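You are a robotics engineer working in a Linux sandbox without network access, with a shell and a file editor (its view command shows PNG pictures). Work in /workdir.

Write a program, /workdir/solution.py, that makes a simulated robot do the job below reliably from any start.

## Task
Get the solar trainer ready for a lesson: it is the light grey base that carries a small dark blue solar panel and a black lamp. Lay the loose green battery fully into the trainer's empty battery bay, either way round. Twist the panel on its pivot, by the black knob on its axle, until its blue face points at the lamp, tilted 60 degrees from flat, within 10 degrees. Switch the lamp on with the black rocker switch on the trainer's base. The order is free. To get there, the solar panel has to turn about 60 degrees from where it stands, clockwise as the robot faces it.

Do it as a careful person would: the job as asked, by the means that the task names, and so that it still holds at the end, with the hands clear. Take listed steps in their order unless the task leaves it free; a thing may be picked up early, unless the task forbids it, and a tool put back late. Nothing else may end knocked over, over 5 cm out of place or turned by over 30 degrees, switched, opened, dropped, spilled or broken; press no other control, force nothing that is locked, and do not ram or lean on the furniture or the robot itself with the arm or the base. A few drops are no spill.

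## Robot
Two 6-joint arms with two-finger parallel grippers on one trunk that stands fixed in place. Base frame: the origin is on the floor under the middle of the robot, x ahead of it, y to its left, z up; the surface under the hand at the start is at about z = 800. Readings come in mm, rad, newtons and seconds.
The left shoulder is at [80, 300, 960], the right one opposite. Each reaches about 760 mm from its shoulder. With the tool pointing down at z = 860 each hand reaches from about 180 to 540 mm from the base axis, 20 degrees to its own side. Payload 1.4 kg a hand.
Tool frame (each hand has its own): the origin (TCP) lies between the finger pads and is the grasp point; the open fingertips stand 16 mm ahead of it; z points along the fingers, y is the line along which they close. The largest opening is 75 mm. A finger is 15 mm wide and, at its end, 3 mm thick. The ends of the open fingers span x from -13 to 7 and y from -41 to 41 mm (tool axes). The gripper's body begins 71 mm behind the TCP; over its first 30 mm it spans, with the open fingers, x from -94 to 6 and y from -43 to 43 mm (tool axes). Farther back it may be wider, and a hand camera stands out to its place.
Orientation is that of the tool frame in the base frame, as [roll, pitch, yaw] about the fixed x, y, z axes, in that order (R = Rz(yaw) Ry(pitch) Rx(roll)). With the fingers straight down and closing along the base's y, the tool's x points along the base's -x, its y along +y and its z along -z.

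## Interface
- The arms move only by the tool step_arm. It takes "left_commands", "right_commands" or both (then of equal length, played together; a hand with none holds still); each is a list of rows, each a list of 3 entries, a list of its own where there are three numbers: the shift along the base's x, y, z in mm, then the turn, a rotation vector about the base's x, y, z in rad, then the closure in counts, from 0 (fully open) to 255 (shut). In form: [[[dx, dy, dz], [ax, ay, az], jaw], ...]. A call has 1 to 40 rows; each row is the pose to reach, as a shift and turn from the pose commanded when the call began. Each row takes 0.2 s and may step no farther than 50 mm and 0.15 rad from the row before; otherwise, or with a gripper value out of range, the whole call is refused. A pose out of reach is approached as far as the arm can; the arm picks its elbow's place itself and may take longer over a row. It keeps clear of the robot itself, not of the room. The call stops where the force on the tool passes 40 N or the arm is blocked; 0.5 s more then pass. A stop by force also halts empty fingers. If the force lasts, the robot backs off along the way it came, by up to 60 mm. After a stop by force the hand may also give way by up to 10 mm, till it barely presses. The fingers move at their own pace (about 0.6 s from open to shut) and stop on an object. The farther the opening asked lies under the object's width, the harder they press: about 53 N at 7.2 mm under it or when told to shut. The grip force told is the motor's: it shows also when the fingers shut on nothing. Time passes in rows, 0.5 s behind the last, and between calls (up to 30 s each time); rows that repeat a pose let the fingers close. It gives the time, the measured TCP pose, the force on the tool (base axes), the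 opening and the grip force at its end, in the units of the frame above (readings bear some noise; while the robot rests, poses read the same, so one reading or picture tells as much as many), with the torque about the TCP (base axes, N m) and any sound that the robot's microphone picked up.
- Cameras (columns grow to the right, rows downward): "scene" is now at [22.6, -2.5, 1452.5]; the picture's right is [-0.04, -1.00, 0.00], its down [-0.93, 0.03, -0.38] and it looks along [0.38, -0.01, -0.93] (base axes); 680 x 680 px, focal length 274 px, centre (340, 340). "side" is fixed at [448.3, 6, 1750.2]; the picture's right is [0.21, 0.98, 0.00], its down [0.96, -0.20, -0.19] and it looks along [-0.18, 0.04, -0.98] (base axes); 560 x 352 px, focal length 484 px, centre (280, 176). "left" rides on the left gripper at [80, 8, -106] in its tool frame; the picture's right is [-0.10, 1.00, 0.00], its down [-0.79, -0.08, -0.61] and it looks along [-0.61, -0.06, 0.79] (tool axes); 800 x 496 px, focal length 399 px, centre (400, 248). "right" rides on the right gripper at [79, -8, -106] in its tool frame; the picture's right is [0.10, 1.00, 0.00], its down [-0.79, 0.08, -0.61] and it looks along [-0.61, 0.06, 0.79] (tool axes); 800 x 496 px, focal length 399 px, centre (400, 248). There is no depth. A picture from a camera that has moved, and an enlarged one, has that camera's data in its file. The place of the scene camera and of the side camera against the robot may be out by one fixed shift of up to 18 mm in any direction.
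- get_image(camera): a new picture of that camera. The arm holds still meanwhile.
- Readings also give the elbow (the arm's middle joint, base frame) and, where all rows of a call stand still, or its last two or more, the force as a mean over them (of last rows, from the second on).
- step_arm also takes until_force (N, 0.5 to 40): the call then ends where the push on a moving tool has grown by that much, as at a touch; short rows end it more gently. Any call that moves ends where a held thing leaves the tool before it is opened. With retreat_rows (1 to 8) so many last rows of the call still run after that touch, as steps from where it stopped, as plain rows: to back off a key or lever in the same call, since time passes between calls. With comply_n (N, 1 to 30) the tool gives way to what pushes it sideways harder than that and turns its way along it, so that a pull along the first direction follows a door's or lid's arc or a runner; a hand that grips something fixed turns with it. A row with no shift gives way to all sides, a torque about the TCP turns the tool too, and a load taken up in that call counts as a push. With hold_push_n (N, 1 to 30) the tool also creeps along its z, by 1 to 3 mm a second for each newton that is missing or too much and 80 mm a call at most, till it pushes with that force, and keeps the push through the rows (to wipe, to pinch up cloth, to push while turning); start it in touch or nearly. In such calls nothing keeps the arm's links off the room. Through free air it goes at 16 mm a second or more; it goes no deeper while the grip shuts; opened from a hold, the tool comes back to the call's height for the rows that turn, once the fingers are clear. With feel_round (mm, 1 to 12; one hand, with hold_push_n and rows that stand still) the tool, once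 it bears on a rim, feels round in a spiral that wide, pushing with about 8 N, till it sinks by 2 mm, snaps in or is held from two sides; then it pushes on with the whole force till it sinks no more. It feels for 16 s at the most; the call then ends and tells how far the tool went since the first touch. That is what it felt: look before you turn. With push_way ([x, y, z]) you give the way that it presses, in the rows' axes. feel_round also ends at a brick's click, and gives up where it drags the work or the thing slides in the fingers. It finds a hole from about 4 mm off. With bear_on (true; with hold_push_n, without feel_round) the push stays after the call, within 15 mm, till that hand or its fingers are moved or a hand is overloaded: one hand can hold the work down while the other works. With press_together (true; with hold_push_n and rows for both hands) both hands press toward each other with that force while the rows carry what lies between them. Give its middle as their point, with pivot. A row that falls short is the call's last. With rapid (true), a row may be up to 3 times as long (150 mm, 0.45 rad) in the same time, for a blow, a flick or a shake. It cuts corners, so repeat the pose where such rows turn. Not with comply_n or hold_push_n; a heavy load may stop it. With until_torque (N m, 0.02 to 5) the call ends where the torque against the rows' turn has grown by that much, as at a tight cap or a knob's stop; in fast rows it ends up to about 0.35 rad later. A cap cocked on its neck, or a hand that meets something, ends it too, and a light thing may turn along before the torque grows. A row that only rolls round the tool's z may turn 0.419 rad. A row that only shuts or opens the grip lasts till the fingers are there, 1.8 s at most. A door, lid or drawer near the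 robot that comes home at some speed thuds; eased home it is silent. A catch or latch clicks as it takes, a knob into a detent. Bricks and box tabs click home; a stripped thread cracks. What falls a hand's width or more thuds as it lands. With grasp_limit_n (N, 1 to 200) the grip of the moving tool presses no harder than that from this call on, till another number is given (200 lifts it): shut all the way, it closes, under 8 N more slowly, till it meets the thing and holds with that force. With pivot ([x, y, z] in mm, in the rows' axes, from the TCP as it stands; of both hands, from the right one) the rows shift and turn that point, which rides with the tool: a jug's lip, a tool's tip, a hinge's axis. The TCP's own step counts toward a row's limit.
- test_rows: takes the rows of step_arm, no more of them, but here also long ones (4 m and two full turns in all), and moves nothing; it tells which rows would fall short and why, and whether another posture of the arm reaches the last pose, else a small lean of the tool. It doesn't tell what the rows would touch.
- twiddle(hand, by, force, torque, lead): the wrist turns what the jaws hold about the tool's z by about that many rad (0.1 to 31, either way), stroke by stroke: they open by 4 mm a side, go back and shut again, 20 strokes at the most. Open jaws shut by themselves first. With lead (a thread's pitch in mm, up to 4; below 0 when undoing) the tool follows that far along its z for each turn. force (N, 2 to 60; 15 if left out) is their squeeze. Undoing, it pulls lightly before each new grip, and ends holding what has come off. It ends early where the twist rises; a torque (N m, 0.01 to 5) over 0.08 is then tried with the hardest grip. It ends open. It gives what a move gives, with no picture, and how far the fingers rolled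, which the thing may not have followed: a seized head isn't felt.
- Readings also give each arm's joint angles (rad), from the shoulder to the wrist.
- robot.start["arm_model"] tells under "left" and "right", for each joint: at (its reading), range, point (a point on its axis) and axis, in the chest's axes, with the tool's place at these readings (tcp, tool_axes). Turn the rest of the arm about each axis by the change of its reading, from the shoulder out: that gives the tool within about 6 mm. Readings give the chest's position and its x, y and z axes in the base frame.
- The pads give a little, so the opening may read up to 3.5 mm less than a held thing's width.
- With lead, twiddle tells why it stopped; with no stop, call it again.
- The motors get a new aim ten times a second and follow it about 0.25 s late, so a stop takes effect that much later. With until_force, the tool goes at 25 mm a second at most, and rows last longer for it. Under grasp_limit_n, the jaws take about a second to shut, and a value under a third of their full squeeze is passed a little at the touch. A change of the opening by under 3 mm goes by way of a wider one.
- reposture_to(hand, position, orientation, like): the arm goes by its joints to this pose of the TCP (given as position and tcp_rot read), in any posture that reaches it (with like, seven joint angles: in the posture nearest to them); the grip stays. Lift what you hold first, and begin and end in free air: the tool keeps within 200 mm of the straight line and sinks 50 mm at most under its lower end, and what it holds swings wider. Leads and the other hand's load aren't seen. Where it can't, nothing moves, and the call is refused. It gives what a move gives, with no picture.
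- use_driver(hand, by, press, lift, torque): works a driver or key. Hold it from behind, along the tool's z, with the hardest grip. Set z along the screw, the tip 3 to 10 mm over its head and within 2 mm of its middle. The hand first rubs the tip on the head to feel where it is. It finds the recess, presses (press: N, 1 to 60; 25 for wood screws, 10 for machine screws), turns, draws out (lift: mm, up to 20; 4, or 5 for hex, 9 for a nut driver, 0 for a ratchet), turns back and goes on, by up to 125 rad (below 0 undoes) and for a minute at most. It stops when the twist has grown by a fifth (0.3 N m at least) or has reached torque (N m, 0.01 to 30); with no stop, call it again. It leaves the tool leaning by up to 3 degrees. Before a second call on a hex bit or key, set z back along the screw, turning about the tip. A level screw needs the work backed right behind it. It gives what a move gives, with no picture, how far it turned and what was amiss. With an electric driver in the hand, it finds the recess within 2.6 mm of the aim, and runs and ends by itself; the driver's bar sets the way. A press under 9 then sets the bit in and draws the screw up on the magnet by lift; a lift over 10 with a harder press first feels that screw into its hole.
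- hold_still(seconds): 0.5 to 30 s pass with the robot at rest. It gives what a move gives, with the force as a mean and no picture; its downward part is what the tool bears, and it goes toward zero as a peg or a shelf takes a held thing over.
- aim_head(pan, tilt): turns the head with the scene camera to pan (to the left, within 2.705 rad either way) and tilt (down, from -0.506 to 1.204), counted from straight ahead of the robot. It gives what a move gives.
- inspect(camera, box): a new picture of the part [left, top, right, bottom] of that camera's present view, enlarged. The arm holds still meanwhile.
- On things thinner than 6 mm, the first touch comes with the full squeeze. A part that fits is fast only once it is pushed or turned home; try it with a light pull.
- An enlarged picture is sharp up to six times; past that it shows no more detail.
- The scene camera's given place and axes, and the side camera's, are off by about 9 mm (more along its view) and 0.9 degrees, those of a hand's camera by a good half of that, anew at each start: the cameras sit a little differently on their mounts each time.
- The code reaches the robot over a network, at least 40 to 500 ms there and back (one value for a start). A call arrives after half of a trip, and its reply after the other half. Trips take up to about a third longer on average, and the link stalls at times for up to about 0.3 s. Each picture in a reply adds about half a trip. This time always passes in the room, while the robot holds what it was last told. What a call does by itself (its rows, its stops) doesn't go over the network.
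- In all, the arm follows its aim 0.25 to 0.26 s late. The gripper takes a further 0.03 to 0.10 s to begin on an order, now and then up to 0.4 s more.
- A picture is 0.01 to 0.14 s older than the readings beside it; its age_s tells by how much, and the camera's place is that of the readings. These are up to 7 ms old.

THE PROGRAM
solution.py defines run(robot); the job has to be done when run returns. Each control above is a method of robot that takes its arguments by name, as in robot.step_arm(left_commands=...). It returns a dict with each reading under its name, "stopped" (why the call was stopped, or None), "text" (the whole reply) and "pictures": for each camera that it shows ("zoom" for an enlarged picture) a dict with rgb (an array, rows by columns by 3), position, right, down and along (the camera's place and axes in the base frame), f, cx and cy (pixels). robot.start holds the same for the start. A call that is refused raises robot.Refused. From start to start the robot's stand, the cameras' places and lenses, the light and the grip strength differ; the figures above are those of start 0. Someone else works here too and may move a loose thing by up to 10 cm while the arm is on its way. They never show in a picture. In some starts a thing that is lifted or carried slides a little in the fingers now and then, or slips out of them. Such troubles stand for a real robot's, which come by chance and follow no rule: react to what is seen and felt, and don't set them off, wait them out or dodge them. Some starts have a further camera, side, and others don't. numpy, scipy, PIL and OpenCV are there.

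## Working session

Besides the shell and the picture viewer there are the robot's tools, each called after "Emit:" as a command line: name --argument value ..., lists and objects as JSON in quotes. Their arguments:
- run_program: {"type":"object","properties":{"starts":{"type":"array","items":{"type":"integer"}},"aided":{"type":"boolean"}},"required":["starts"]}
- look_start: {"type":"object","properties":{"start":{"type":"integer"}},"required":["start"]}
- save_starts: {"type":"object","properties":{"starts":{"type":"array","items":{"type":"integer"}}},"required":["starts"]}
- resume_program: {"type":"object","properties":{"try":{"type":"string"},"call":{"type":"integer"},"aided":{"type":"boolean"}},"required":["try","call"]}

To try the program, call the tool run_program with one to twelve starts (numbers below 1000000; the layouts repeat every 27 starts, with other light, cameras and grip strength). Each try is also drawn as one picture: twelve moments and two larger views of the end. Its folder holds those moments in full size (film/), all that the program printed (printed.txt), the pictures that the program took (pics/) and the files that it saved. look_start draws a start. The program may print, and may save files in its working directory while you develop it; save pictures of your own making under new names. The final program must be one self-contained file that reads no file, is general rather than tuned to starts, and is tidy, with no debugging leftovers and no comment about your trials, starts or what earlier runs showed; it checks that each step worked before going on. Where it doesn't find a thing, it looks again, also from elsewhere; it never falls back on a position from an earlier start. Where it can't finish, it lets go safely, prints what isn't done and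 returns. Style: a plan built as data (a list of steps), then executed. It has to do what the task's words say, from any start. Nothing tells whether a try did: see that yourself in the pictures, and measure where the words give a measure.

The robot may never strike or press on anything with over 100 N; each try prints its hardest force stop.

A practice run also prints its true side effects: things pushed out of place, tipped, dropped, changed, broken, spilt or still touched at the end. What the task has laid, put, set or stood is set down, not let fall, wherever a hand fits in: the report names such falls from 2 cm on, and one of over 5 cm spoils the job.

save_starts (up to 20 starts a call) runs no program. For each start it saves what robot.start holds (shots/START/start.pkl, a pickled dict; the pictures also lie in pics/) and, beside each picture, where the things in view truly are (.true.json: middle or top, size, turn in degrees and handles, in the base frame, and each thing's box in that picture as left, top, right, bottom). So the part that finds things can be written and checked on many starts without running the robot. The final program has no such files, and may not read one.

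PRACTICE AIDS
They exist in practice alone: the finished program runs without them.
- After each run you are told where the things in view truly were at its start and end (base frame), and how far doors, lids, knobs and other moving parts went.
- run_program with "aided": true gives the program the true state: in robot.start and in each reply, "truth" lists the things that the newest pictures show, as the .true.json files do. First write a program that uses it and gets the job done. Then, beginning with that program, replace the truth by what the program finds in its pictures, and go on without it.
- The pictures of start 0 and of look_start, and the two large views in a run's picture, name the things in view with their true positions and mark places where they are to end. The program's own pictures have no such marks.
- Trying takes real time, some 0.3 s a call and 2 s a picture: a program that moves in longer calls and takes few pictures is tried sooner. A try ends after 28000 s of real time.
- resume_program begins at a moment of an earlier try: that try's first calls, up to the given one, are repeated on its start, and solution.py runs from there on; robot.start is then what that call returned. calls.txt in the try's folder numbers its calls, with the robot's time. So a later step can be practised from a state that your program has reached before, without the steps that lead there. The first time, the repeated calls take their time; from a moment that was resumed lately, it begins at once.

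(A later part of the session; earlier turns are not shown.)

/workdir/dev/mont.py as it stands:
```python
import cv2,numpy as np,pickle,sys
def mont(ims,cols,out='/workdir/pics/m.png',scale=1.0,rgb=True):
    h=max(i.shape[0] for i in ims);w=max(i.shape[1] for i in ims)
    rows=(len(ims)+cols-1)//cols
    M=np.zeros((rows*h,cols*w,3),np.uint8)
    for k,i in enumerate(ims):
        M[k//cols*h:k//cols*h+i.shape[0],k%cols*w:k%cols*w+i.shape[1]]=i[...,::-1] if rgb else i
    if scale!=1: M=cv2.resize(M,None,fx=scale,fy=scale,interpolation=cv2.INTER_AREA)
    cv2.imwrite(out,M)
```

```bash
cd /workdir/dev; cat p2_models.py p3_arm.py
```

```text
# ---------------------------------------------------------------- shapes (mm)
# The trainer's frame has its origin on the bench under the middle of the base, z up,
# x along the panel's axle toward the knob, and y from the lamp toward the panel.

BASE_SIZE = np.array([160.5, 300.5, 30.])
BAY = np.array([-35., -43., 37.])        # the middle of a cell that lies fully in the empty bay
BAY_RIM = 35.4
AXLE = np.array([-15., 60., 82.])
KNOB = np.array([51., 60., 82.])
KNOB_RADIUS = 11.5
ROCKER = np.array([39., -110., 34.])
ROCKER_TILT = 7.                         # degrees either way; on, its end toward +x is down
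CELL_RADIUS, CELL_LENGTH = 7., 50.

FIXED_PARTS = [(solid, Pose()) for solid in (
    Solid('base', rounded_box([0, 0, 17.15], [*BASE_SIZE[:2], 25.7], 3.5), 'grey', spacing=4),
    Solid('bay', rounded_box([-35, -43, 32.7], [61.7, 25, 5.4], .6), 'dark'),
    Solid('full bay', rounded_box([-35, -75, 32.7], [61.7, 25, 5.4], .6), 'dark'),
    Solid('other cell', cone([-61, -76, 37], [-9, -76, 37], 7.5, 7.5, 12)),
    Solid('display', box([45, -40, 30.2], [22.5, 64.4, .4]), 'dark', spacing=2),
    Solid('bezel', box([39, -110, 30.2], [30.6, 21, .4]), 'dark'),
    Solid('post', box([-67, 60, 59], [4, 12, 58])),
    Solid('post', box([37, 60, 59], [4, 12, 58])),
    Solid('knob', cone([42.7, 60, 82], [59.2, 60, 82], KNOB_RADIUS, KNOB_RADIUS), 'dark'),
    Solid('pole', cone([0, -122, 30], [0, -122, 160], 6, 6, 12)),
    Solid('shade', cone([0, -135, 179.6], [0, -86.2, 150.3], 13.6, 29.7), 'dark', spacing=4))]
PANEL_FRAME = Solid('frame', box([0, 0, 0], [98, 90, 5]))
PANEL_FACE = Solid('face', box([0, 0, 3], [89.6, 81.6, .2]), 'face', spacing=2)
ROCKER_BODY = Solid('rocker', rounded_box([0, 0, 0], [25, 14.6, 7], 1.2), 'rocker')
RESTS_ON = {'face': ('frame',), 'bay': ('base',), 'full bay': ('base',), 'display': ('base',),
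            'bezel': ('base',), 'rocker': ('base', 'bezel'), 'cell': ('base', 'bay')}
TRAINER_CUES = ('dark', 'grey', 'face')

# A cell's frame has its x along the axis, from the gold end to the green end.
CELL_GREEN = Solid('cell', np.vstack([cone([-13.5, 0, 0], [23.2, 0, 0], 7, 7), cone([23.3, 0, 0], [24.2, 0, 0], 6.9, 6)]),
                   'green', joints=[-X_AXIS], spacing=1)
CELL_GOLD = Solid('cell', cone([-24, 0, 0], [-13.5, 0, 0], 7, 7, 12), spacing=4)


def trainer_parts(panel, rocker=-ROCKER_TILT):
    hinge = Pose(AXLE, about(X_AXIS, panel))
    return FIXED_PARTS + [(PANEL_FRAME, hinge), (PANEL_FACE, hinge), (ROCKER_BODY, Pose(ROCKER, about(Y_AXIS, rocker)))]


def cell_parts(pose):
    return [(CELL_GREEN, pose), (CELL_GOLD, pose)]


def finger_solids(side):
    """One finger in tool axes, with its pad at y = 0."""
    def section(z, back, front, thick, thick_behind=2):
        return [[x, side * y, z] for x, y in ((back, 0), (front, 0), (front, thick), (back, thick_behind))]
    name, waist = f'finger {side}', section(-12.6, -28.1, 6.4, 6.6)
    return [Solid(name, np.array(section(16, -7.2, 3.8, 2) + section(14.2, -8.6, 6, 2.1) + waist),
                  'finger', joints=[-Z_AXIS], spacing=1),
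            Solid(name, np.array(waist + section(-52.8, -54.8, 8.1, 21.4)), 'finger', joints=[Z_AXIS, -Z_AXIS], spacing=2.5),
            Solid(name, np.array(section(-42, -66, -3, 22, 22) + section(-71, -85, -6, 27, 27)), spacing=6)]


FINGERS = [(side, solid) for side in (1, -1) for solid in finger_solids(side)]
HAND_BODY = [Solid('hand', vertices, spacing=6) for vertices in (
    box([-42, 0, -71], [86, 96, 28]), box([-82, 0, -92], [26, 32, 24]), cone([-44, 0, -80], [-44, 0, -195], 30, 30, 12))]
CAMERA_MOUNT = [Solid('hand', vertices, spacing=6) for vertices in (
    box([35, 0, -116], [100, 20, 10]), box([88, 0, -116], [30, 36, 30]))]
WRIST = np.array([-44., 0., -167.])
FINGERTIPS = np.array([-1., 0., 12.])
FINGER_END = np.array([[x, y, z] for x, z in ((-7.2, 16), (3.8, 16), (6, 14.2)) for y in (-2, 2)])
FINGERS_DOWN = np.diag([-1., 1., -1.])


def hand_parts(tool, width):
    return ([(solid, tool.shifted(tool.R[:, 1] * side * width / 2)) for side, solid in FINGERS]
            + [(solid, tool) for solid in HAND_BODY])


def attitude(yaw, pitch, roll):
    """Fingers down, then pitched ahead, rolled about x and yawed, in degrees."""
    return about(Z_AXIS, yaw) @ about(X_AXIS, roll) @ about(Y_AXIS, -pitch) @ FINGERS_DOWN


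def tool_pose(point, R, tool_point):
    """The tool's pose in which one of its points lies at the given point."""
    return Pose(point - R @ tool_point, R)


def backed_off(pose, distance):
    return pose.shifted(-distance * pose.R[:, 2])


# ---------------------------------------------------------------- the arms

FRICTION_LAG = np.array([3.5, 7, 5, 6, 5, 4]) * 1e-3     # how far each joint trails its aim (rad)
LEVER = 200.                                             # the mm that weigh as much as one rad


class Trouble(Exception):
    """A try at a step went wrong; the text says how."""


def change_between(start, end):
    return np.r_[end.p - start.p, rotvec_of(end.R @ start.R.T)]


def poses_between(start, end, step, step_turn):
    change = change_between(start, end)
    count = int(max(1, np.ceil(np.linalg.norm(change[:3]) / step), np.ceil(np.linalg.norm(change[3:]) / step_turn)))
    return [start.nudged(change * (i + 1) / count) for i in range(count)]


def poses_along(stops, step=15., step_turn=.12):
    return [pose for a, b in zip(stops, stops[1:]) for pose in poses_between(a, b, step, step_turn)]


def joint_turns(slopes, change):
    """The small turns of the joints that give the tool this change."""
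    weights = np.repeat([1, LEVER], 3)
    slopes = slopes * weights[:, None]
    return np.linalg.solve(slopes.T @ slopes + 50 * np.eye(slopes.shape[1]), slopes.T @ (change * weights))


class Chain:
    """The kinematics of one arm in the robot's base frame."""

    def __init__(self, model, chest):
        self.joints = [i for i, axis in enumerate(model['axis']) if np.any(axis)]
        self.at, self.limits, points, axes = (np.array(model[key], float)[self.joints]
                                              for key in ('at', 'range', 'point', 'axis'))
        self.points, self.axes = chest(points), unit(axes) @ chest.R.T
        self.tool = chest @ Pose(model['tcp'], Rotation.from_matrix(np.array(model['tool_axes']).T).as_matrix())

    def forward(self, angles):
        """The tool's pose, a point on each joint's axis, and the tool's change by each joint."""
        link, points, axes = Pose(), [], []
        for point, axis, spin in zip(self.points, self.axes, turn(self.axes * (angles - self.at)[:, None])):
            points.append(link(point))
            axes.append(link.R @ axis)
            link = link @ Pose(point - spin @ point, spin)
        tool = link @ self.tool
        return tool, np.array(points), np.hstack([np.cross(axes, tool.p - points), axes]).T

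    def solve(self, target, angles):
        """The joint angles nearest to a tool pose, from a guess, and their slack (rad).

        The slack is how far the nearest joint is from its limit, or the elbow from being
        stretched; it is below zero where the pose is out of reach.
        """
        for _ in range(20):
            tool, _, slopes = self.forward(angles)
            error = change_between(tool, target)
            miss = np.linalg.norm(error[:3]) / LEVER + np.linalg.norm(error[3:])
            if miss < .004:
                return angles, min(abs(angles[:, None] - self.limits).min(), (angles[2] - .5) / 2)
            turns = joint_turns(slopes, error)
            angles = np.clip(angles + turns * min(1, .4 / abs(turns).max()), *self.limits.T)
        return angles, -miss


class Arm:
    """One arm. Its poses are true poses in the trainer's frame: the readings, set right by the hand's camera."""

    def __init__(self, world, side):
        self.world, self.side = world, side
        start = world.robot.start
        self.chain = Chain(start['arm_model'][side], Pose(start['chest position'], np.array(start['chest axes']).T))
        self.offset, self.twist = np.zeros(3), np.eye(3)
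        self.lag = np.zeros(6)
        self.mount = None       # the camera in tool axes
        self.held = None        # the held cell in tool axes
        self.jaw = 0

    def reading(self, name):
        return self.world.readings[f'{self.side}_{name}']

    @property
    def width(self):
        return self.reading('width')

    @property
    def angles(self):
        return np.array(self.reading('joint angles'))[self.chain.joints]

    @property
    def read_pose(self):
        return Pose(self.reading('position'), Rotation.from_euler('xyz', self.reading('tcp_rot')).as_matrix())

    @property
    def tool(self):
        read = self.world.trainer.inverse() @ self.read_pose
        return Pose(read.p + self.offset, self.twist @ read.R)

    @property
    def slopes(self):
        return np.kron(np.eye(2), self.world.trainer.R.T) @ self.chain.forward(self.angles)[2]

    def set_right(self, tool):
        read = self.world.trainer.inverse() @ self.read_pose
        self.offset, self.twist = tool.p - read.p, tool.R @ read.R.T

    def aim_jaws(self, width):
        self.jaw = int(np.clip(round(255 * (1 - width / 75)), 0, 255))

    def follow(self, poses, **options):
        """Plays the poses as rows; a stop on the way is trouble."""
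        now, axes = self.tool, self.world.trainer.R
        for batch in (poses[first:first + 40] for first in range(0, len(poses), 40)):
            rows = [[*(change_between(now, pose).reshape(2, 3) @ axes.T).tolist(), self.jaw] for pose in batch]
            reply = self.world.call('step_arm', **{f'{self.side}_commands': rows}, **options)
            if reply['stopped']:
                self.lag = np.zeros(6)
                raise Trouble(reply['stopped'])
            now = batch[-1]
        self.lag = np.clip(self.lag + joint_turns(self.slopes, change_between(self.tool, now)), -FRICTION_LAG, FRICTION_LAG)

    def move(self, *targets, step=12., step_turn=.07):
        self.follow(poses_along([self.tool, *targets], step, step_turn) + [targets[-1]] * 3)

    def settle(self, target, within=1., rounds=3):
        """Moves until the fingertips have got there, leading each joint by as much as it trails."""
        for _ in range(rounds):
            error = change_between(self.tool, target)
            if np.linalg.norm(target(FINGERTIPS) - self.tool(FINGERTIPS)) < within and np.linalg.norm(error[3:]) < .025:
                break
            lead = np.clip(joint_turns(self.slopes, error) / .002, -1, 1) * FRICTION_LAG - self.lag
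            self.move(target.nudged(self.slopes @ lead), step=6.)

    def grip(self, width, force=None):
        self.aim_jaws(width)
        self.follow([self.tool] * 4, **({'grasp_limit_n': force} if force else {}))

    def survey(self, poses, width, ignore=()):
        """The least room round the arm (mm) and the least slack of its joints (rad) over these poses."""
        cloud = np.vstack([pose(solid.points[::2]) for solid, pose in hand_parts(Pose(), width)]
                          + [solid.points for solid in CAMERA_MOUNT]
                          + ([self.held(CELL_GREEN.points[::20]), self.held(CELL_GOLD.points)] if self.held else []))
        bulk = np.r_[np.zeros(len(cloud)), [36] * 2, [48] * 2, [42] * 3]
        into_trainer, points, slack, angles = self.world.trainer.inverse(), [], np.inf, self.angles
        for pose in poses:
            angles, here = self.chain.solve(self.world.trainer @ Pose(pose.p - self.offset, self.twist.T @ pose.R), angles)
            slack = min(slack, here)
            if slack < -.1:
                return -100., slack
            _, joints, slopes = self.chain.forward(angles)
            elbow, wrist_joint = into_trainer(joints[2:4]) + self.offset
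            wrist, housing = pose(WRIST), into_trainer.R @ slopes[3:, 4]
            housing = -housing * np.sign(housing @ pose.R[:, 0])
            points += [pose(cloud), wrist + 20 * housing, wrist + 45 * housing, (wrist + wrist_joint) / 2,
                       wrist_joint + np.outer([0, .25, .5, .75], elbow - wrist_joint)]
        points = np.vstack(points)
        gaps = [points[:, 2]] + [solid.distance(placed.inverse()(points))
                                 for solid, placed in self.world.parts if solid.name not in ignore]
        return (np.min(gaps, 0).reshape(len(poses), -1) - bulk).min(), slack

    def drawn_in(self, pose):
        """The pose moved toward the shoulder, where the arm can swing without sweeping over the bench."""
        outward = (pose(WRIST) - self.world.trainer.inverse()(self.chain.points[0])) * [1, 1, 0]
        return pose.shifted(unit(outward) * min(0, 240 - np.linalg.norm(outward)) + max(0, 130 - pose.p[2]) * Z_AXIS)

    def take_route(self, routes, width, enough, end_room=None, **pace):
        """Follows the first route with enough room and slack, else the one that comes nearest."""
        options, widest = [], max(width, self.width)
        for route in routes:
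            room, slack = self.survey(poses_along([self.tool, *route]), widest)
            margin = min(room - enough, 100 * (slack - .06))
            if end_room:
                margin = min(margin, (self.survey(route[-1:], widest)[0] - end_room) / 4)
            options.append((margin, room, route))
            if margin >= 0:
                break
        _, room, route = max(options, key=lambda option: option[0])
        if room < max(-20, min(enough, 3) - 3):
            raise Trouble(f'the {self.side} arm has no clear way')
        if not self.held:
            self.aim_jaws(width)
        self.move(*route, **pace)

    def travel(self, target, width=None):
        now, width = self.tool, self.width if width is None else width

        def ahead_of_trainer(pose):
            return pose.shifted(X_AXIS * min(0, -150 - pose.p[0]))

        ends = [[now, target], [now, backed_off(target, 60)], [backed_off(now, 60), target],
                [now.shifted(40 * Z_AXIS), target.shifted(40 * Z_AXIS)]]
        bends = [lambda pose: pose, ahead_of_trainer]
        if not self.held and np.linalg.norm(target.p - now.p) > 150:
            bends = [self.drawn_in, ahead_of_trainer]
        routes = ([a, bend(a), bend(b), b, target] for (a, b), bend in product(ends, bends))
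        enough = min(18., self.survey([now, target], max(width, self.width))[0] - 2)
        self.take_route(routes, width, enough, step=14. if self.held else 25., step_turn=.1)

    def withdraw(self):
        """Backs the hand off along its fingers, turned about their tips as far as reach and room ask."""
        now = self.tool
        ways = sorted(product((40, 60, 80), (0, 10, 20), (0, -15, 15, -30, 30)), key=lambda way: np.abs(way) @ [.2, 1, 1])
        routes = ([backed_off(tool_pose(now(FINGERTIPS), about(X_AXIS, roll) @ now.R @ about(Y_AXIS, -pitch), FINGERTIPS), distance)]
                  for distance, pitch, roll in ways)
        self.take_route(routes, self.width, min(10., self.survey([now], self.width)[0] - 1.5), end_room=16., step=7.)
```

```bash
cd /workdir/dev; cat p4_world.py
```

```text
# ---------------------------------------------------------------- what the robot knows and sees

BENCH_HEIGHT = 800.
HEAD_AIMS = [(.1, 1.), (.45, .9), (-.35, .9), (.1, .7)]
RESTS = {'left': Pose([270, 360, 965], attitude(0, 15, 0)), 'right': Pose([250, -380, 950], attitude(0, 15, 0))}
Sight = namedtuple('Sight', 'picture camera hiding')


class World:
    def __init__(self, robot):
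        self.robot, self.readings = robot, dict(robot.start)
        self.trainer = Pose([0, 0, BENCH_HEIGHT])     # its frame in the robot's base frame
        self.head = None                              # the scene camera in the trainer's frame
        self.panel = 0.
        self.rocker = -ROCKER_TILT
        self.lenses = {}
        self.arms = {side: Arm(self, side) for side in ('left', 'right')}

    def call(self, control, **arguments):
        reply = getattr(self.robot, control)(**arguments)
        self.readings.update(reply)
        return reply

    @property
    def parts(self):
        return trainer_parts(self.panel, self.rocker)

    def picture(self, name):
        self.lenses[name] = Picture(self.call('get_image', camera=name)['pictures'][name])
        return self.lenses[name]

    def enlarged(self, name, camera, points):
        """An enlarged picture of the part of a camera's view that holds these points."""
        lens = self.lenses[name]
        spots = lens.pixels(camera, points)
        low, high = spots.min(0), spots.max(0)
        size = lens.size * np.clip(((high - low) / lens.size).max(), 1 / 6, 1)
        corner = np.clip((low + high - size) / 2, 0, lens.size - size)
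        return Picture(self.call('inspect', camera=name, box=[int(v) for v in (*corner, *(corner + size))])['pictures']['zoom'])

    def locate_camera(self, picture, guess, spread, search, hand=(), panel_spread=.01):
        """The camera's pose from the trainer's outlines, and the panel's angle; hand lists parts in the camera's axes."""
        def scene(v):
            camera = guess.nudged(v)
            return camera, trainer_parts(self.panel + v[6], self.rocker) + [(s, camera @ pose) for s, pose in hand]

        spread = [spread[0]] * 3 + [spread[1]] * 3 + [panel_spread]
        fit = fit_outlines([(picture, scene)], np.zeros(7), spread, TRAINER_CUES)
        if search and (fit.share < .8 or fit.count < 150):
            fits = [fit]
            for roll in (0, -.05, .05):
                start = np.r_[0, 0, 0, guess.R[:, 2] * roll, 0]
                for du, dv in picture.best_shifts(*scene(start), TRAINER_CUES, search, 3):
                    aim = np.r_[0, 0, 0, guess.R @ [dv, -du, 0] / picture.f, 0]
                    fits.append(fit_outlines([(picture, scene)], start + aim, spread, TRAINER_CUES))
            fit = best_fit(fits)
        return guess.nudged(fit.values), fit

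    # ---- the scene camera

    def trainer_candidates(self, picture):
        """Poses in the base frame where a light grey patch of the base's size shows."""
        cell, xs, ys = 4., np.arange(100, 1000, 4.), np.arange(-700, 700, 4.)
        grid = np.stack([*np.meshgrid(xs, ys, indexing='ij'), np.full((len(xs), len(ys)), BENCH_HEIGHT + BASE_SIZE[2])], -1)
        top = cv2.remap(picture.rgb, picture.pixels(picture.told, grid).astype(np.float32), None, cv2.INTER_LINEAR).astype(np.float32)
        grey = ((top.max(2) - top.min(2) < .25 * top.max(2)) & (top.mean(2) > .6 * np.median(top.mean(2)))).astype(np.float32)
        offsets = np.stack(np.meshgrid(*[np.arange(-55, 56) * cell] * 2, indexing='ij'), -1)
        yaws, scores = np.arange(-90, 90, 4), []
        for yaw in yaws:
            outside = (abs(offsets @ about(Z_AXIS, yaw)[:2, :2]) - BASE_SIZE[:2] / 2).max(2)
            inner, ring = outside < 0, (outside > 10) & (outside < 35)
            scores.append(cv2.filter2D(grey, -1, (inner / inner.sum() - ring / ring.sum()).astype(np.float32)))
        score, yaw, poses = np.max(scores, 0), yaws[np.argmax(scores, 0)], []
        for _ in range(3):
            i, j = np.unravel_index(score.argmax(), score.shape)
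            poses.append(Pose([xs[i], ys[j], BENCH_HEIGHT], about(Z_AXIS, yaw[i, j])))
            score[max(0, i - 20):i + 20, max(0, j - 20):j + 20] = -1
        return poses

    def trainer_picture(self, camera):
        return self.enlarged('scene', camera, np.vstack([box([0, 0, 40], [200, 340, 80]), box([0, -110, 160], [90, 100, 80])]))

    def find_trainer(self):
        for pan, tilt in HEAD_AIMS:
            self.call('aim_head', pan=pan, tilt=tilt)
            whole = self.picture('scene')
            for place in self.trainer_candidates(whole):
                picture = self.trainer_picture(place.inverse() @ whole.told)
                for flip in (0, 180):
                    guess = (place @ Pose(R=about(Z_AXIS, flip))).inverse() @ whole.told
                    camera, fit = self.locate_camera(picture, guess, (40, .08), 70)
                    if fit.share > .55 and fit.count > 300:
                        heading = about(Z_AXIS, Rotation.from_matrix(whole.told.R @ camera.R.T).as_euler('xyz', True)[2])
                        self.trainer = Pose([*(whole.told.p - heading @ camera.p)[:2], BENCH_HEIGHT], heading)
                        self.head = camera
                        return
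        raise Trouble('the trainer is not to be seen')

    def overview(self):
        """A new enlarged picture of the trainer from the head; the trainer is sought anew if it has moved."""
        picture = self.trainer_picture(self.head)
        camera, fit = self.locate_camera(picture, self.head, (3, .005), 0)
        if fit.share < .5 or np.linalg.norm(camera(self.head.inverse()(BAY)) - BAY) > 4:
            self.find_trainer()
            return self.trainer_picture(self.head)
        self.head = camera
        return picture

    def measure_panel(self):
        picture = self.overview()
        views = [(picture, lambda v: (self.head, trainer_parts(v[0], self.rocker)))]
        fit = best_fit([fit_outlines(views, [angle], [200], ('face',)) for angle in range(0, 90, 8)])
        if fit.share < .5:
            raise Trouble("the panel's face is not to be seen")
        self.panel = fit.values[0]
        return self.panel

    # ---- the hand cameras

    def calibrate(self, arm):
        """Finds how the camera sits on the hand from the outline of the open fingers."""
        picture = self.picture(arm.side)
        told, parts = arm.read_pose.inverse() @ picture.told, hand_parts(Pose(), arm.width)
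        views, fits = [(picture, lambda v: (told.nudged(v), parts))], []
        for depth in (0, -7, 7):
            guess = told.shifted(depth * told.R[:, 2])
            for shift in picture.best_shifts(guess, parts, ('finger',), 40, 2):
                start = guess.p - told.p - told.R[:, :2] @ shift * np.linalg.norm(guess.p) / picture.f
                fits.append(fit_outlines(views, [*start, 0, 0, 0], [4] * 3 + [.005] * 3, ('finger',)))
        fit = best_fit(fits)
        if fit.share > .7:
            arm.mount = told.nudged(fit.values)

    def look(self, arm, afresh=False, needed=True, panel_spread=.01):
        """Sets the arm's pose right by its camera's view of the trainer."""
        picture = self.picture(arm.side)
        hand = hand_parts(arm.mount.inverse(), arm.width) + (cell_parts(arm.mount.inverse() @ arm.held) if arm.held else [])
        camera, fit = self.locate_camera(picture, arm.tool @ arm.mount, (15, .06) if afresh else (4, .015),
                                         90 if afresh else 30, hand, panel_spread)
        if fit.share > .5 and fit.count > 70:
            arm.set_right(camera @ arm.mount.inverse())
            self.panel += fit.values[6]
        elif needed:
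            raise Trouble(f'the {arm.side} camera does not make out the trainer')
        return Sight(picture, arm.tool @ arm.mount, hand_parts(arm.tool, arm.width))

    # ---- the cell

    def fit_cell(self, sights, guess, spread, search=8.):
        """The cell's pose from its green outline, sought so many mm round a guess.

        spread gives the doubt of the guess in x, y, z (mm), tilt and heading (rad).
        """
        across = unit(np.cross(Z_AXIS, guess.R[:, 0]))

        def pose(v):
            return guess.nudged(np.r_[v[:3], across * v[3] + Z_AXIS * v[4]])

        views = [(s.picture, lambda v, s=s: (s.camera, cell_parts(pose(v)) + self.parts + s.hiding)) for s in sights]
        (picture, scene), camera = views[0], sights[0].camera
        per_mm = picture.f / np.linalg.norm(guess.p - camera.p)
        shifts = picture.best_shifts(*scene(np.zeros(5)), ('green',), search * per_mm, 2)
        starts = [np.zeros(3), *(shifts @ camera.R[:, :2].T / per_mm)]
        fit = best_fit([fit_outlines(views, [*start, 0, 0], spread, ('green',)) for start in starts])
        return pose(fit.values), fit

    def green_patches(self, sight):
        """Poses of the middles of level green rods, one for each green patch of about a cell's size."""
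        picture, camera = sight.picture, sight.camera
        r, g, b = cv2.split(cv2.GaussianBlur(picture.rgb, (0, 0), .7).astype(np.float32))
        count, labels = cv2.connectedComponents(((g > 1.35 * r + 6) & (g > 1.1 * b + 3)).astype(np.uint8))
        guesses = []
        for label in np.flatnonzero(np.bincount(labels.ravel(), minlength=count)[1:] >= 8) + 1:
            pixels = np.argwhere(labels == label)[:, ::-1]
            on_base = (abs(picture.on_level(camera, pixels.mean(0), BAY[2])[:2]) < BASE_SIZE[:2] / 2).all()
            level = BAY[2] if on_base else CELL_RADIUS
            points = picture.on_level(camera, pixels, level + .7 * CELL_RADIUS)
            variances, axes = np.linalg.eigh(np.cov(points[:, :2].T))
            if 18 < np.sqrt(12 * variances[1]) < 70 and 5 < np.sqrt(12 * max(variances[0], 0)) < 32:
                guesses.append(Pose([*points.mean(0)[:2], level], about(Z_AXIS, np.degrees(np.arctan2(axes[1, 1], axes[0, 1])))))
        return guesses

    def goldness(self, sight, cell):
        """How yellow the picture is where this cell's gold end would be."""
        toward = unit(np.cross(cell.R[:, 0], np.cross(sight.camera.p - cell.p, cell.R[:, 0])))
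        points = cell(np.outer(np.linspace(-22, -16, 5), X_AXIS)) + CELL_RADIUS * toward
        points = np.vstack([points + aside * np.cross(toward, cell.R[:, 0]) for aside in (-4, -2, 0, 2, 4)])
        u, v = np.rint(sight.picture.pixels(sight.camera, points)).astype(int).clip(0, sight.picture.size - 1).T
        r, g, b = sight.picture.rgb[v, u].T.astype(float)
        return np.median((np.minimum(r, g) - b) / (g + b + 20))

    def cell_from_patch(self, sight, patch, height_spread):
        options = []
        for flip in (0, 180):
            guess = patch @ Pose(R=about(Z_AXIS, flip)) @ Pose([-5.3, 0, 0])
            cell, fit = self.fit_cell([sight], guess, [10, 10, height_spread, .03, .4])
            options.append((self.goldness(sight, cell), cell, fit))
        return max(options, key=lambda option: option[0])[1:]

    def spot_cell(self):
        """The green cell's pose as the head sees it, or None."""
        whole = Sight(self.picture('scene'), self.head, [])
        for patch in sorted(self.green_patches(whole), key=lambda pose: np.linalg.norm(pose.p))[:5]:
            if np.linalg.norm(patch.p) < 600:
                sight = Sight(self.enlarged('scene', self.head, box(patch.p, [90, 90, 20])), self.head, [])
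                for closer in self.green_patches(sight):
                    cell, fit = self.cell_from_patch(sight, closer, .5)
                    if fit.share > .6 and fit.count > 30:
                        return cell
        return None
```

```bash
cd /workdir/dev; cat p5_job.py dbg.py; cat rep.py show.py offl.py
```

```text
# ---------------------------------------------------------------- the job

PANEL_GOAL = 60.
KNOB_GRIP = np.array([1., 0., 9.])       # the tool point that grips the knob's axis
CELL_GRIP = np.array([-1., 0., 11.])     # the tool point that grips the cell's axis
BAY_LEAN = -17.                          # degrees that the hand leans away from the lamp over the bay
BAY_DIP = 14.                            # degrees that the cell's far end dips as it goes in


def heading_of(pose):
    return np.degrees(np.arctan2(pose.R[1, 0], pose.R[0, 0]))


def lowest_tip(tool, width):
    return min(tool(FINGER_END + side * width / 2 * Y_AXIS)[:, 2].min() for side in (-1, 1))


def raised_to(tool, width, height):
    """The pose, lifted as far as the fingertips need to stay above this height."""
    return tool.shifted(max(0, height - lowest_tip(tool, width)) * Z_AXIS)


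class Job:
    def __init__(self, robot):
        self.world = World(robot)
        self.left, self.right = self.world.arms['left'], self.world.arms['right']

    def rest_pose(self, arm):
        return self.world.trainer.inverse() @ RESTS[arm.side]

    def rest(self, arm):
        arm.travel(self.rest_pose(arm))

    def get_ready(self):
        for arm in (self.left, self.right):
            rest = self.rest_pose(arm)
            arm.move(Pose([*arm.tool.p[:2], rest.p[2] - 30], rest.R), rest, step=25.)
            for _ in range(3):
                self.world.calibrate(arm)
                if arm.mount:
                    break
                arm.move(arm.tool.nudged([20, -20 * np.sign(rest.p[1]), -20, 0, .15, 0]))
            else:
                raise Trouble(f'the {arm.side} camera does not make out the fingers')
        self.world.find_trainer()

    # ---- the panel

    def panel_is_set(self):
        return abs(self.world.measure_panel() - PANEL_GOAL) < 5

    def knob_grip(self, arm, angle):
        """The grip on the knob that leaves most room while it turns by this angle."""
        options = []
        for pitch, roll in product((6, 9, 12, 15, 18, 24), (-42, -34, -26, -18)):
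            grips = [tool_pose(KNOB + 4.5 * X_AXIS, attitude(0, pitch, roll + share * angle), KNOB_GRIP) for share in (-.5, 0, .55)]
            slack = arm.survey(grips + [backed_off(grips[0], 40)], 40)[1]
            room = min(arm.survey(grips[:1], width, ignore=('knob',))[0] for width in (2 * KNOB_RADIUS, 40))
            options.append((min(room, 12) + 60 * min(slack - .15, 0), grips[0]))
        score, grip = max(options, key=lambda option: option[0])
        if score < -5:
            raise Trouble('the knob is out of reach')
        return grip

    def twist_panel(self):
        world, arm = self.world, self.left
        arm.travel(backed_off(self.knob_grip(arm, PANEL_GOAL - world.panel), 70).shifted(15 * Z_AXIS), width=40)
        world.look(arm, afresh=True)
        grip = self.knob_grip(arm, PANEL_GOAL - world.panel)
        for distance in (35, 15):
            arm.settle(backed_off(grip, distance), within=2)
            world.look(arm)
        arm.settle(grip, within=1.5)
        arm.grip(0, force=30)
        if abs(arm.width - 2 * KNOB_RADIUS) > 5:
            raise Trouble('the fingers missed the knob')
        world.look(arm)
        for _ in range(4):
            angle = np.clip(PANEL_GOAL - world.panel, -40, 40)
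            if abs(angle) < 2:
                break
            start = arm.tool
            arc = [start.nudged([0, 0, 0, np.radians(a), 0, 0], KNOB) for a in np.linspace(0, angle, 2 + int(abs(angle) / 3))[1:]]
            arc = [pose for pose in arc if arm.survey([pose], arm.width)[1] > 0]
            if not arc:
                break
            arm.move(*arc)
            world.panel += np.degrees(change_between(start, arm.tool)[3])
            world.look(arm, afresh=True, panel_spread=10)
        arm.grip(40)
        arm.withdraw()
        self.rest(arm)

    # ---- the cell

    def cell_grip(self, arm, cell):
        """The best grip on a lying cell, with its score; below zero it is no good."""
        options = []
        for flip, pitch, roll in product((0, 180), (27, 34, 21), (0, -6, 6, -12, 12)):
            deep = tool_pose(cell.p, attitude(heading_of(cell) + flip, pitch, roll), CELL_GRIP)
            grip = raised_to(deep, 28, cell.p[2] - CELL_RADIUS)
            slack = arm.survey([grip.shifted(40 * Z_AXIS), grip], 28)[1]
            room = arm.survey([grip.shifted(height * Z_AXIS) for height in (35, 20, 10)], 28)[0]
            options.append((10 + 3 * min(room - 9, 0) + 60 * min(slack - .2, 0) - .15 * abs(pitch - 27) - .4 * abs(roll), grip))
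        return max(options, key=lambda option: option[0])

    def see_cell(self, arm, expected, afresh=False):
        """The lying cell's pose as the hand's camera sees it, or None if it isn't where it was expected."""
        sight = self.world.look(arm, afresh, needed=False)
        for patch in self.world.green_patches(sight):
            if np.linalg.norm(patch.p - expected.p) < 30:
                guess = Pose([*(patch.p - 5.3 * expected.R[:, 0])[:2], expected.p[2]], expected.R)
                close = sight._replace(picture=self.world.enlarged(arm.side, sight.camera, guess(box([0, 0, 0], [80, 50, 20]))))
                cell, fit = self.world.fit_cell([close], guess, [10, 10, 4, .03 if guess.p[2] < 20 else .12, .2])
                if fit.share > .6 and fit.count > 25:
                    return cell
        return None

    def pick_cell(self, arm, cell, grip):
        in_cell = cell.inverse() @ grip
        arm.travel(grip.shifted(40 * Z_AXIS), width=28)
        for height in (18, 7, 0):
            cell = self.see_cell(arm, cell, afresh=height > 10)
            if cell is None:
                raise Trouble('the cell is no longer where it was')
            arm.settle((cell @ in_cell).shifted(height * Z_AXIS), within=1.5, rounds=2)
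        arm.grip(0, force=30)
        if not 9 < arm.width < 16:
            raise Trouble('the fingers missed the cell')
        arm.held = arm.tool.inverse() @ cell
        arm.settle(arm.tool.shifted(20 * Z_AXIS), rounds=1)

    def see_held_cell(self, arm, sight):
        guess = arm.tool @ arm.held
        close = sight._replace(picture=self.world.enlarged(arm.side, sight.camera, guess(box([0, 0, 0], [76, 40, 20]))))
        cell, fit = self.world.fit_cell([close], guess, [4, 2, 3, .1, .03])
        if fit.share < .5:
            raise Trouble('the held cell is not to be seen')
        arm.held = arm.tool.inverse() @ cell

    def bay_pose(self, arm, along, height):
        """The tool's pose that holds the cell with its far end dipped into the bay, shifted along it and up."""
        axis = arm.held.R[:, 0] * -np.sign(arm.held.R[0, 0])
        R = attitude(0, np.degrees(np.arctan2(axis[2], -axis[0])) - BAY_DIP, BAY_LEAN)
        R = about(Z_AXIS, -np.degrees(np.arctan2((R @ axis)[1], (R @ axis)[0]))) @ R
        dipped = tool_pose(BAY + [0, 0, 1.5 + CELL_LENGTH / 2 * np.sin(np.radians(BAY_DIP))], R, arm.held.p)
        return raised_to(dipped, 18, BAY_RIM + .5).shifted([along, 0, height])

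    def lay_cell(self):
        world, arm = self.world, self.left
        cell = world.spot_cell()
        if cell is None:
            raise Trouble('the cell is not to be seen')
        score, grip = self.cell_grip(arm, cell)
        self.pick_cell(arm, cell, grip)
        arm.travel(self.bay_pose(arm, -95, 12))
        self.see_held_cell(arm, world.look(arm, afresh=True))
        for along, height, within in ((-90, 14, 4), (-3, 14, 2), (-3, 6, 1.2), (-3, 0, 1.5)):
            arm.settle(self.bay_pose(arm, along, height), within, rounds=3 if height else 2)
            self.see_held_cell(arm, world.look(arm))
        arm.settle(self.bay_pose(arm, 3, 0), within=1.5, rounds=2)
        self.see_held_cell(arm, world.look(arm))
        arm.grip(20)
        arm.held = None
        arm.withdraw()
        self.see_cell(arm, Pose(BAY, cell.R))
        self.rest(arm)

    # ---- the lamp

    def press_switch(self):
        world, arm = self.world, self.right
        R = attitude(-30, -5, 40)
        heights = FINGER_END @ R[2]
        tip = FINGER_END[heights < heights.min() + 1].mean(0)
        touch = tool_pose(Pose(ROCKER, about(Y_AXIS, -ROCKER_TILT))([8, 0, 4]), R, tip)
        beside = tool_pose(touch(WRIST) + [-25, -15, 75], attitude(-15, 5, 15), WRIST)
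        arm.travel(beside, width=0)
        world.look(arm, afresh=True)
        for back, height in ((25, 14), (0, 12), (0, 6)):
            arm.settle(backed_off(touch, back).shifted(height * Z_AXIS), within=1.2)
            world.look(arm)
        for depth in (-3, 0, 2, 4, 4, 4):
            arm.settle(touch.shifted(-depth * Z_AXIS), rounds=1)
        arm.settle(touch.shifted(14 * Z_AXIS), rounds=1)
        arm.move(backed_off(touch, 25).shifted(12 * Z_AXIS), step=6.)
        sight = world.look(arm)
        world.enlarged('right', sight.camera, box(ROCKER, [50, 50, 10]))
        arm.move(beside)
        self.rest(arm)


def run(robot):
    job = Job(robot)
    job.get_ready()
    job.panel_is_set()
    job.twist_panel()
    job.panel_is_set()
    job.lay_cell()
    job.world.overview()
    job.press_switch()
    job.panel_is_set()

# ---- development only
import pickle, time, traceback
np.set_printoptions(precision=1, suppress=True, linewidth=200)
DBG = dict(n=0, shots=[], t=0, truth={}, world=None)
LOG = []
def say(*a): LOG.append(' '.join(str(x) for x in ('[%d %.0fs]' % (DBG['n'], DBG['t']), *a)))
def _wrap(cls, name, after):
    f = getattr(cls, name)
    def g(self, *a, **k):
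        r = f(self, *a, **k); after(self, r, *a, **k); return r
    setattr(cls, name, g)
def _overlay(tag, pic, camera, parts, cues):
    im = pic.rgb.copy()
    for k, P, n in pic.outlines(camera, parts, cues):
        for u in pic.pixels(camera, parts[k][1](P)): cv2.circle(im, (int(round(u[0])), int(round(u[1]))), 0 if 'green' not in cues else 1, (255, 0, 255), -1)
    cv2.putText(im, '%d %s' % (DBG['n'], tag), (5, 20), 0, .6, (0, 255, 255), 2)
    cv2.imwrite('ov_%03d_%s.jpg' % (DBG['n'], tag), im[..., ::-1], [1, 90])
    DBG['shots'].append(dict(n=DBG['n'], tag=tag, cam=(camera.p, camera.R), f=pic.f, centre=pic.centre))
KNOWN = ('time', 'stopped', 'text', 'pictures', 'truth', 'chest position', 'chest axes', 'head pan, tilt')
def _call(self, r, control, **k):
    DBG['n'] += 1; DBG['t'] = r.get('time') or DBG['t']; DBG['world'] = self
    for t in r.get('truth') or []: DBG['truth'][t['name']] = t
    if r.get('stopped'): say('STOP', r['stopped'])
    for key in r:
        if key not in KNOWN and not key.startswith(('left_', 'right_', 'taken')) and 'joints allow' not in key and 'times;' not in key: say('  !!', key, str(r[key])[:200])
    if control == 'step_arm':
        side = 'left' if 'left_commands' in k else 'right'; a = self.arms[side]
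        row = k[side + '_commands'][-1]
        aim = DBG.setdefault(side, None) or Pose(self.robot.start[side + '_position'], Rotation.from_euler('xyz', self.robot.start[side + '_tcp_rot']).as_matrix())
        aim = DBG[side] = a.read_pose if r.get('stopped') else aim.nudged(np.r_[row[0], row[1]])
        e = joint_turns(a.chain.forward(a.angles)[2], change_between(a.read_pose, aim))
        dq = (a.angles - DBG.get(side + 'q', a.angles)) * 1e3; DBG[side + 'q'] = a.angles
        I = lambda v: ' '.join('%d' % round(x) for x in v)
        if VERBOSE: say('  ', side[0], len(k[side + '_commands']), np.array(row[0]), 'tip', a.tool(FINGERTIPS), 'F', I(a.reading('ft_force')), 'w', a.width, *(['| dq', I(dq), '| e', I(e * 1e3), '| lag', I(a.lag * 1e3)] if JOINTS else []))
_wrap(World, 'call', _call)
def _loc(self, r, picture, guess, spread, search, hand=(), panel_spread=.01):
    cam, fit = r
    say('cam %.2f/%d' % (fit.share, fit.count), fit.values[:3], np.degrees(fit.values[3:6]), 'panel %.1f' % (self.panel + fit.values[6]))
    _overlay('cam', picture, cam, trainer_parts(self.panel + fit.values[6], self.rocker) + [(s, cam @ p) for s, p in hand], TRAINER_CUES + ('rocker',))
_wrap(World, 'locate_camera', _loc)
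def _true_cell():
    T = DBG['truth']
    if 'green cell' in T and 'solar trainer' in T: return 'true', np.array(T['green cell']['centre']) - [*T['solar trainer']['centre'][:2], 800], T['green cell']['yaw'], T['green cell']['tilt']
    return ()
def _cell(self, r, sights, guess, spread, *a, **k):
    cell, fit = r; x = cell.R[:, 0]
    say('cell %.2f/%d' % (fit.share, fit.count), cell.p, 'yaw %.1f tilt %.1f' % (np.degrees(np.arctan2(x[1], x[0])), np.degrees(np.arcsin(x[2]))), *_true_cell())
    for i, s in enumerate(sights): _overlay('cell%d' % i, s.picture, s.camera, cell_parts(cell) + self.parts + s.hiding, ('green',))
_wrap(World, 'fit_cell', _cell)
_wrap(World, 'find_trainer', lambda self, r: say('trainer', self.trainer.p, np.degrees(rotvec_of(self.trainer.R))))
_wrap(World, 'measure_panel', lambda self, r: say('panel %.1f' % r, DBG['truth'].get('solar panel', {}).get('now')))
_wrap(World, 'calibrate', lambda self, r, arm: say('mount', arm.side, arm.mount and arm.mount.p))
_wrap(Arm, 'grip', lambda self, r, *a, **k: say('grip', a, self.width, self.reading('gripper_force'), 'tip', self.tool([0, 0, 12])))
VERBOSE = JOINTS = True
_settle = Arm.settle
def settle(self, target, *a, **k):
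    _settle(self, target, *a, **k); say('settled, off', self.tool(FINGERTIPS) - target(FINGERTIPS), np.degrees(change_between(target, self.tool)[3:]))
Arm.settle = settle
_run = run
def run(robot):
    try: _run(robot)
    except Exception: say(traceback.format_exc()); print(traceback.format_exc()[-300:])
    finally:
        pickle.dump(DBG['shots'], open('shots.pkl', 'wb'))
        open('log.txt', 'w').write('\n'.join(LOG) + '\n')
exec(open('offl.py').read().split("if __name__")[0])
import glob,os
def load(run):
    d=glob.glob(f'/workdir/runs/*{run}')[0]
    calls=[l.split() for l in open(d+'/calls.txt') if l[0].isdigit()]
    ns=[int(c[0]) for c in calls if c[-1] in('get_image','inspect')]
    fs=[f for f in sorted(glob.glob(d+'/pics/*.png'),key=lambda f:int(os.path.basename(f).split('_')[0])) if '/000_' not in f]
    assert len(ns)==len(fs),(len(ns),len(fs))
    def pic(n):
        f=fs[ns.index(n)]; j=json.load(open(f[:-4]+'.json')); j['rgb']=cv2.imread(f)[...,::-1].copy(); return Picture(j)
    shots={(s['n'],s['tag']):s for s in pickle.load(open(d+'/shots.pkl','rb'))}
    return pic,shots
import sys,glob,cv2
from mont import mont
# show.py cols scale run:pattern ...
cols=int(sys.argv[1]);sc=float(sys.argv[2]);ims=[]
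for a in sys.argv[3:]:
    run,pats=a.split(':')
    for pat in pats.split(','):
        sel=None
        if '@' in pat: pat,sel=pat.split('@')
        fs=sorted(glob.glob(f'/workdir/runs/*{run}/{pat}'))
        if sel: fs=fs[-int(sel):]
        for f in fs:
            if f.endswith(('png','jpg')):
                im=cv2.imread(f)
                if im.shape[0]>500: im=cv2.resize(im,None,fx=496/im.shape[0],fy=496/im.shape[0],interpolation=cv2.INTER_AREA)
                cv2.putText(im,f.split('/runs/')[1],(5,im.shape[0]-8),0,.55,(255,255,0),2); ims.append(im)
mont(ims,cols,scale=sc,rgb=False)
for f in('p0_head.py','p1_vision.py','p2_models.py','p3_arm.py','p4_world.py','p5_job.py','tools.py'): exec(compile(open(f).read(),f,'exec'))
np.set_printoptions(precision=1,suppress=True,linewidth=200)
class Fake:
    def __init__(s,n):
        s.start=pickle.load(open(f'../shots/{n}/start.pkl','rb'))
        s.T={t['name']:t for t in json.load(open(f'../shots/{n}/pics/000_scene.true.json'))['things']}
    def aim_head(s,**k): return {}
    def get_image(s,camera): return dict(pictures={camera:s.start['pictures'][camera]})
    def inspect(s,camera,box):
        p=dict(s.start['pictures'][camera]); k=p['rgb'].shape[1]/(box[2]-box[0])
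        p['rgb']=cv2.resize(p['rgb'][box[1]:box[3],box[0]:box[2]],None,fx=k,fy=k,interpolation=cv2.INTER_CUBIC)
        p.update(f=p['f']*k,cx=(p['cx']-box[0])*k,cy=(p['cy']-box[1])*k); return dict(pictures=dict(zoom=p))
if __name__=='__main__':
    import time
    for n in range(0,12):
        r=Fake(n); j=Job(r); w=j.world; t=time.time()
        c=w.trainer_candidates(w.picture('scene'))
        for a in w.arms.values(): w.calibrate(a)
        print(n,c[0].p[:2],np.degrees(rotvec_of(c[0].R)[2]).round(),r.T['solar trainer']['centre'][:2],[a.mount and a.mount.p for a in w.arms.values()],round(time.time()-t,1))
    for n in range(3):
        r=Fake(n); j=Job(r); w=j.world; w.trainer=Pose([*r.T['solar trainer']['centre'][:2],800]); t=time.time()
        def eul(R): 
            M=R@FINGERS_DOWN; a=Rotation.from_matrix(M).as_euler('ZXY',True); return np.array([a[0],-a[2],a[1]])
        g=j.knob_grip(j.left,60); print('knob',eul(g.R),j.left.survey([g],40,('knob',)),time.time()-t)
        for a in(j.left,j.right):
            t=time.time();s,g=j.cell_grip(a,Pose([-115,-260,7])); print('cell',s,eul(g.R),a.survey([g],30),time.time()-t)
```

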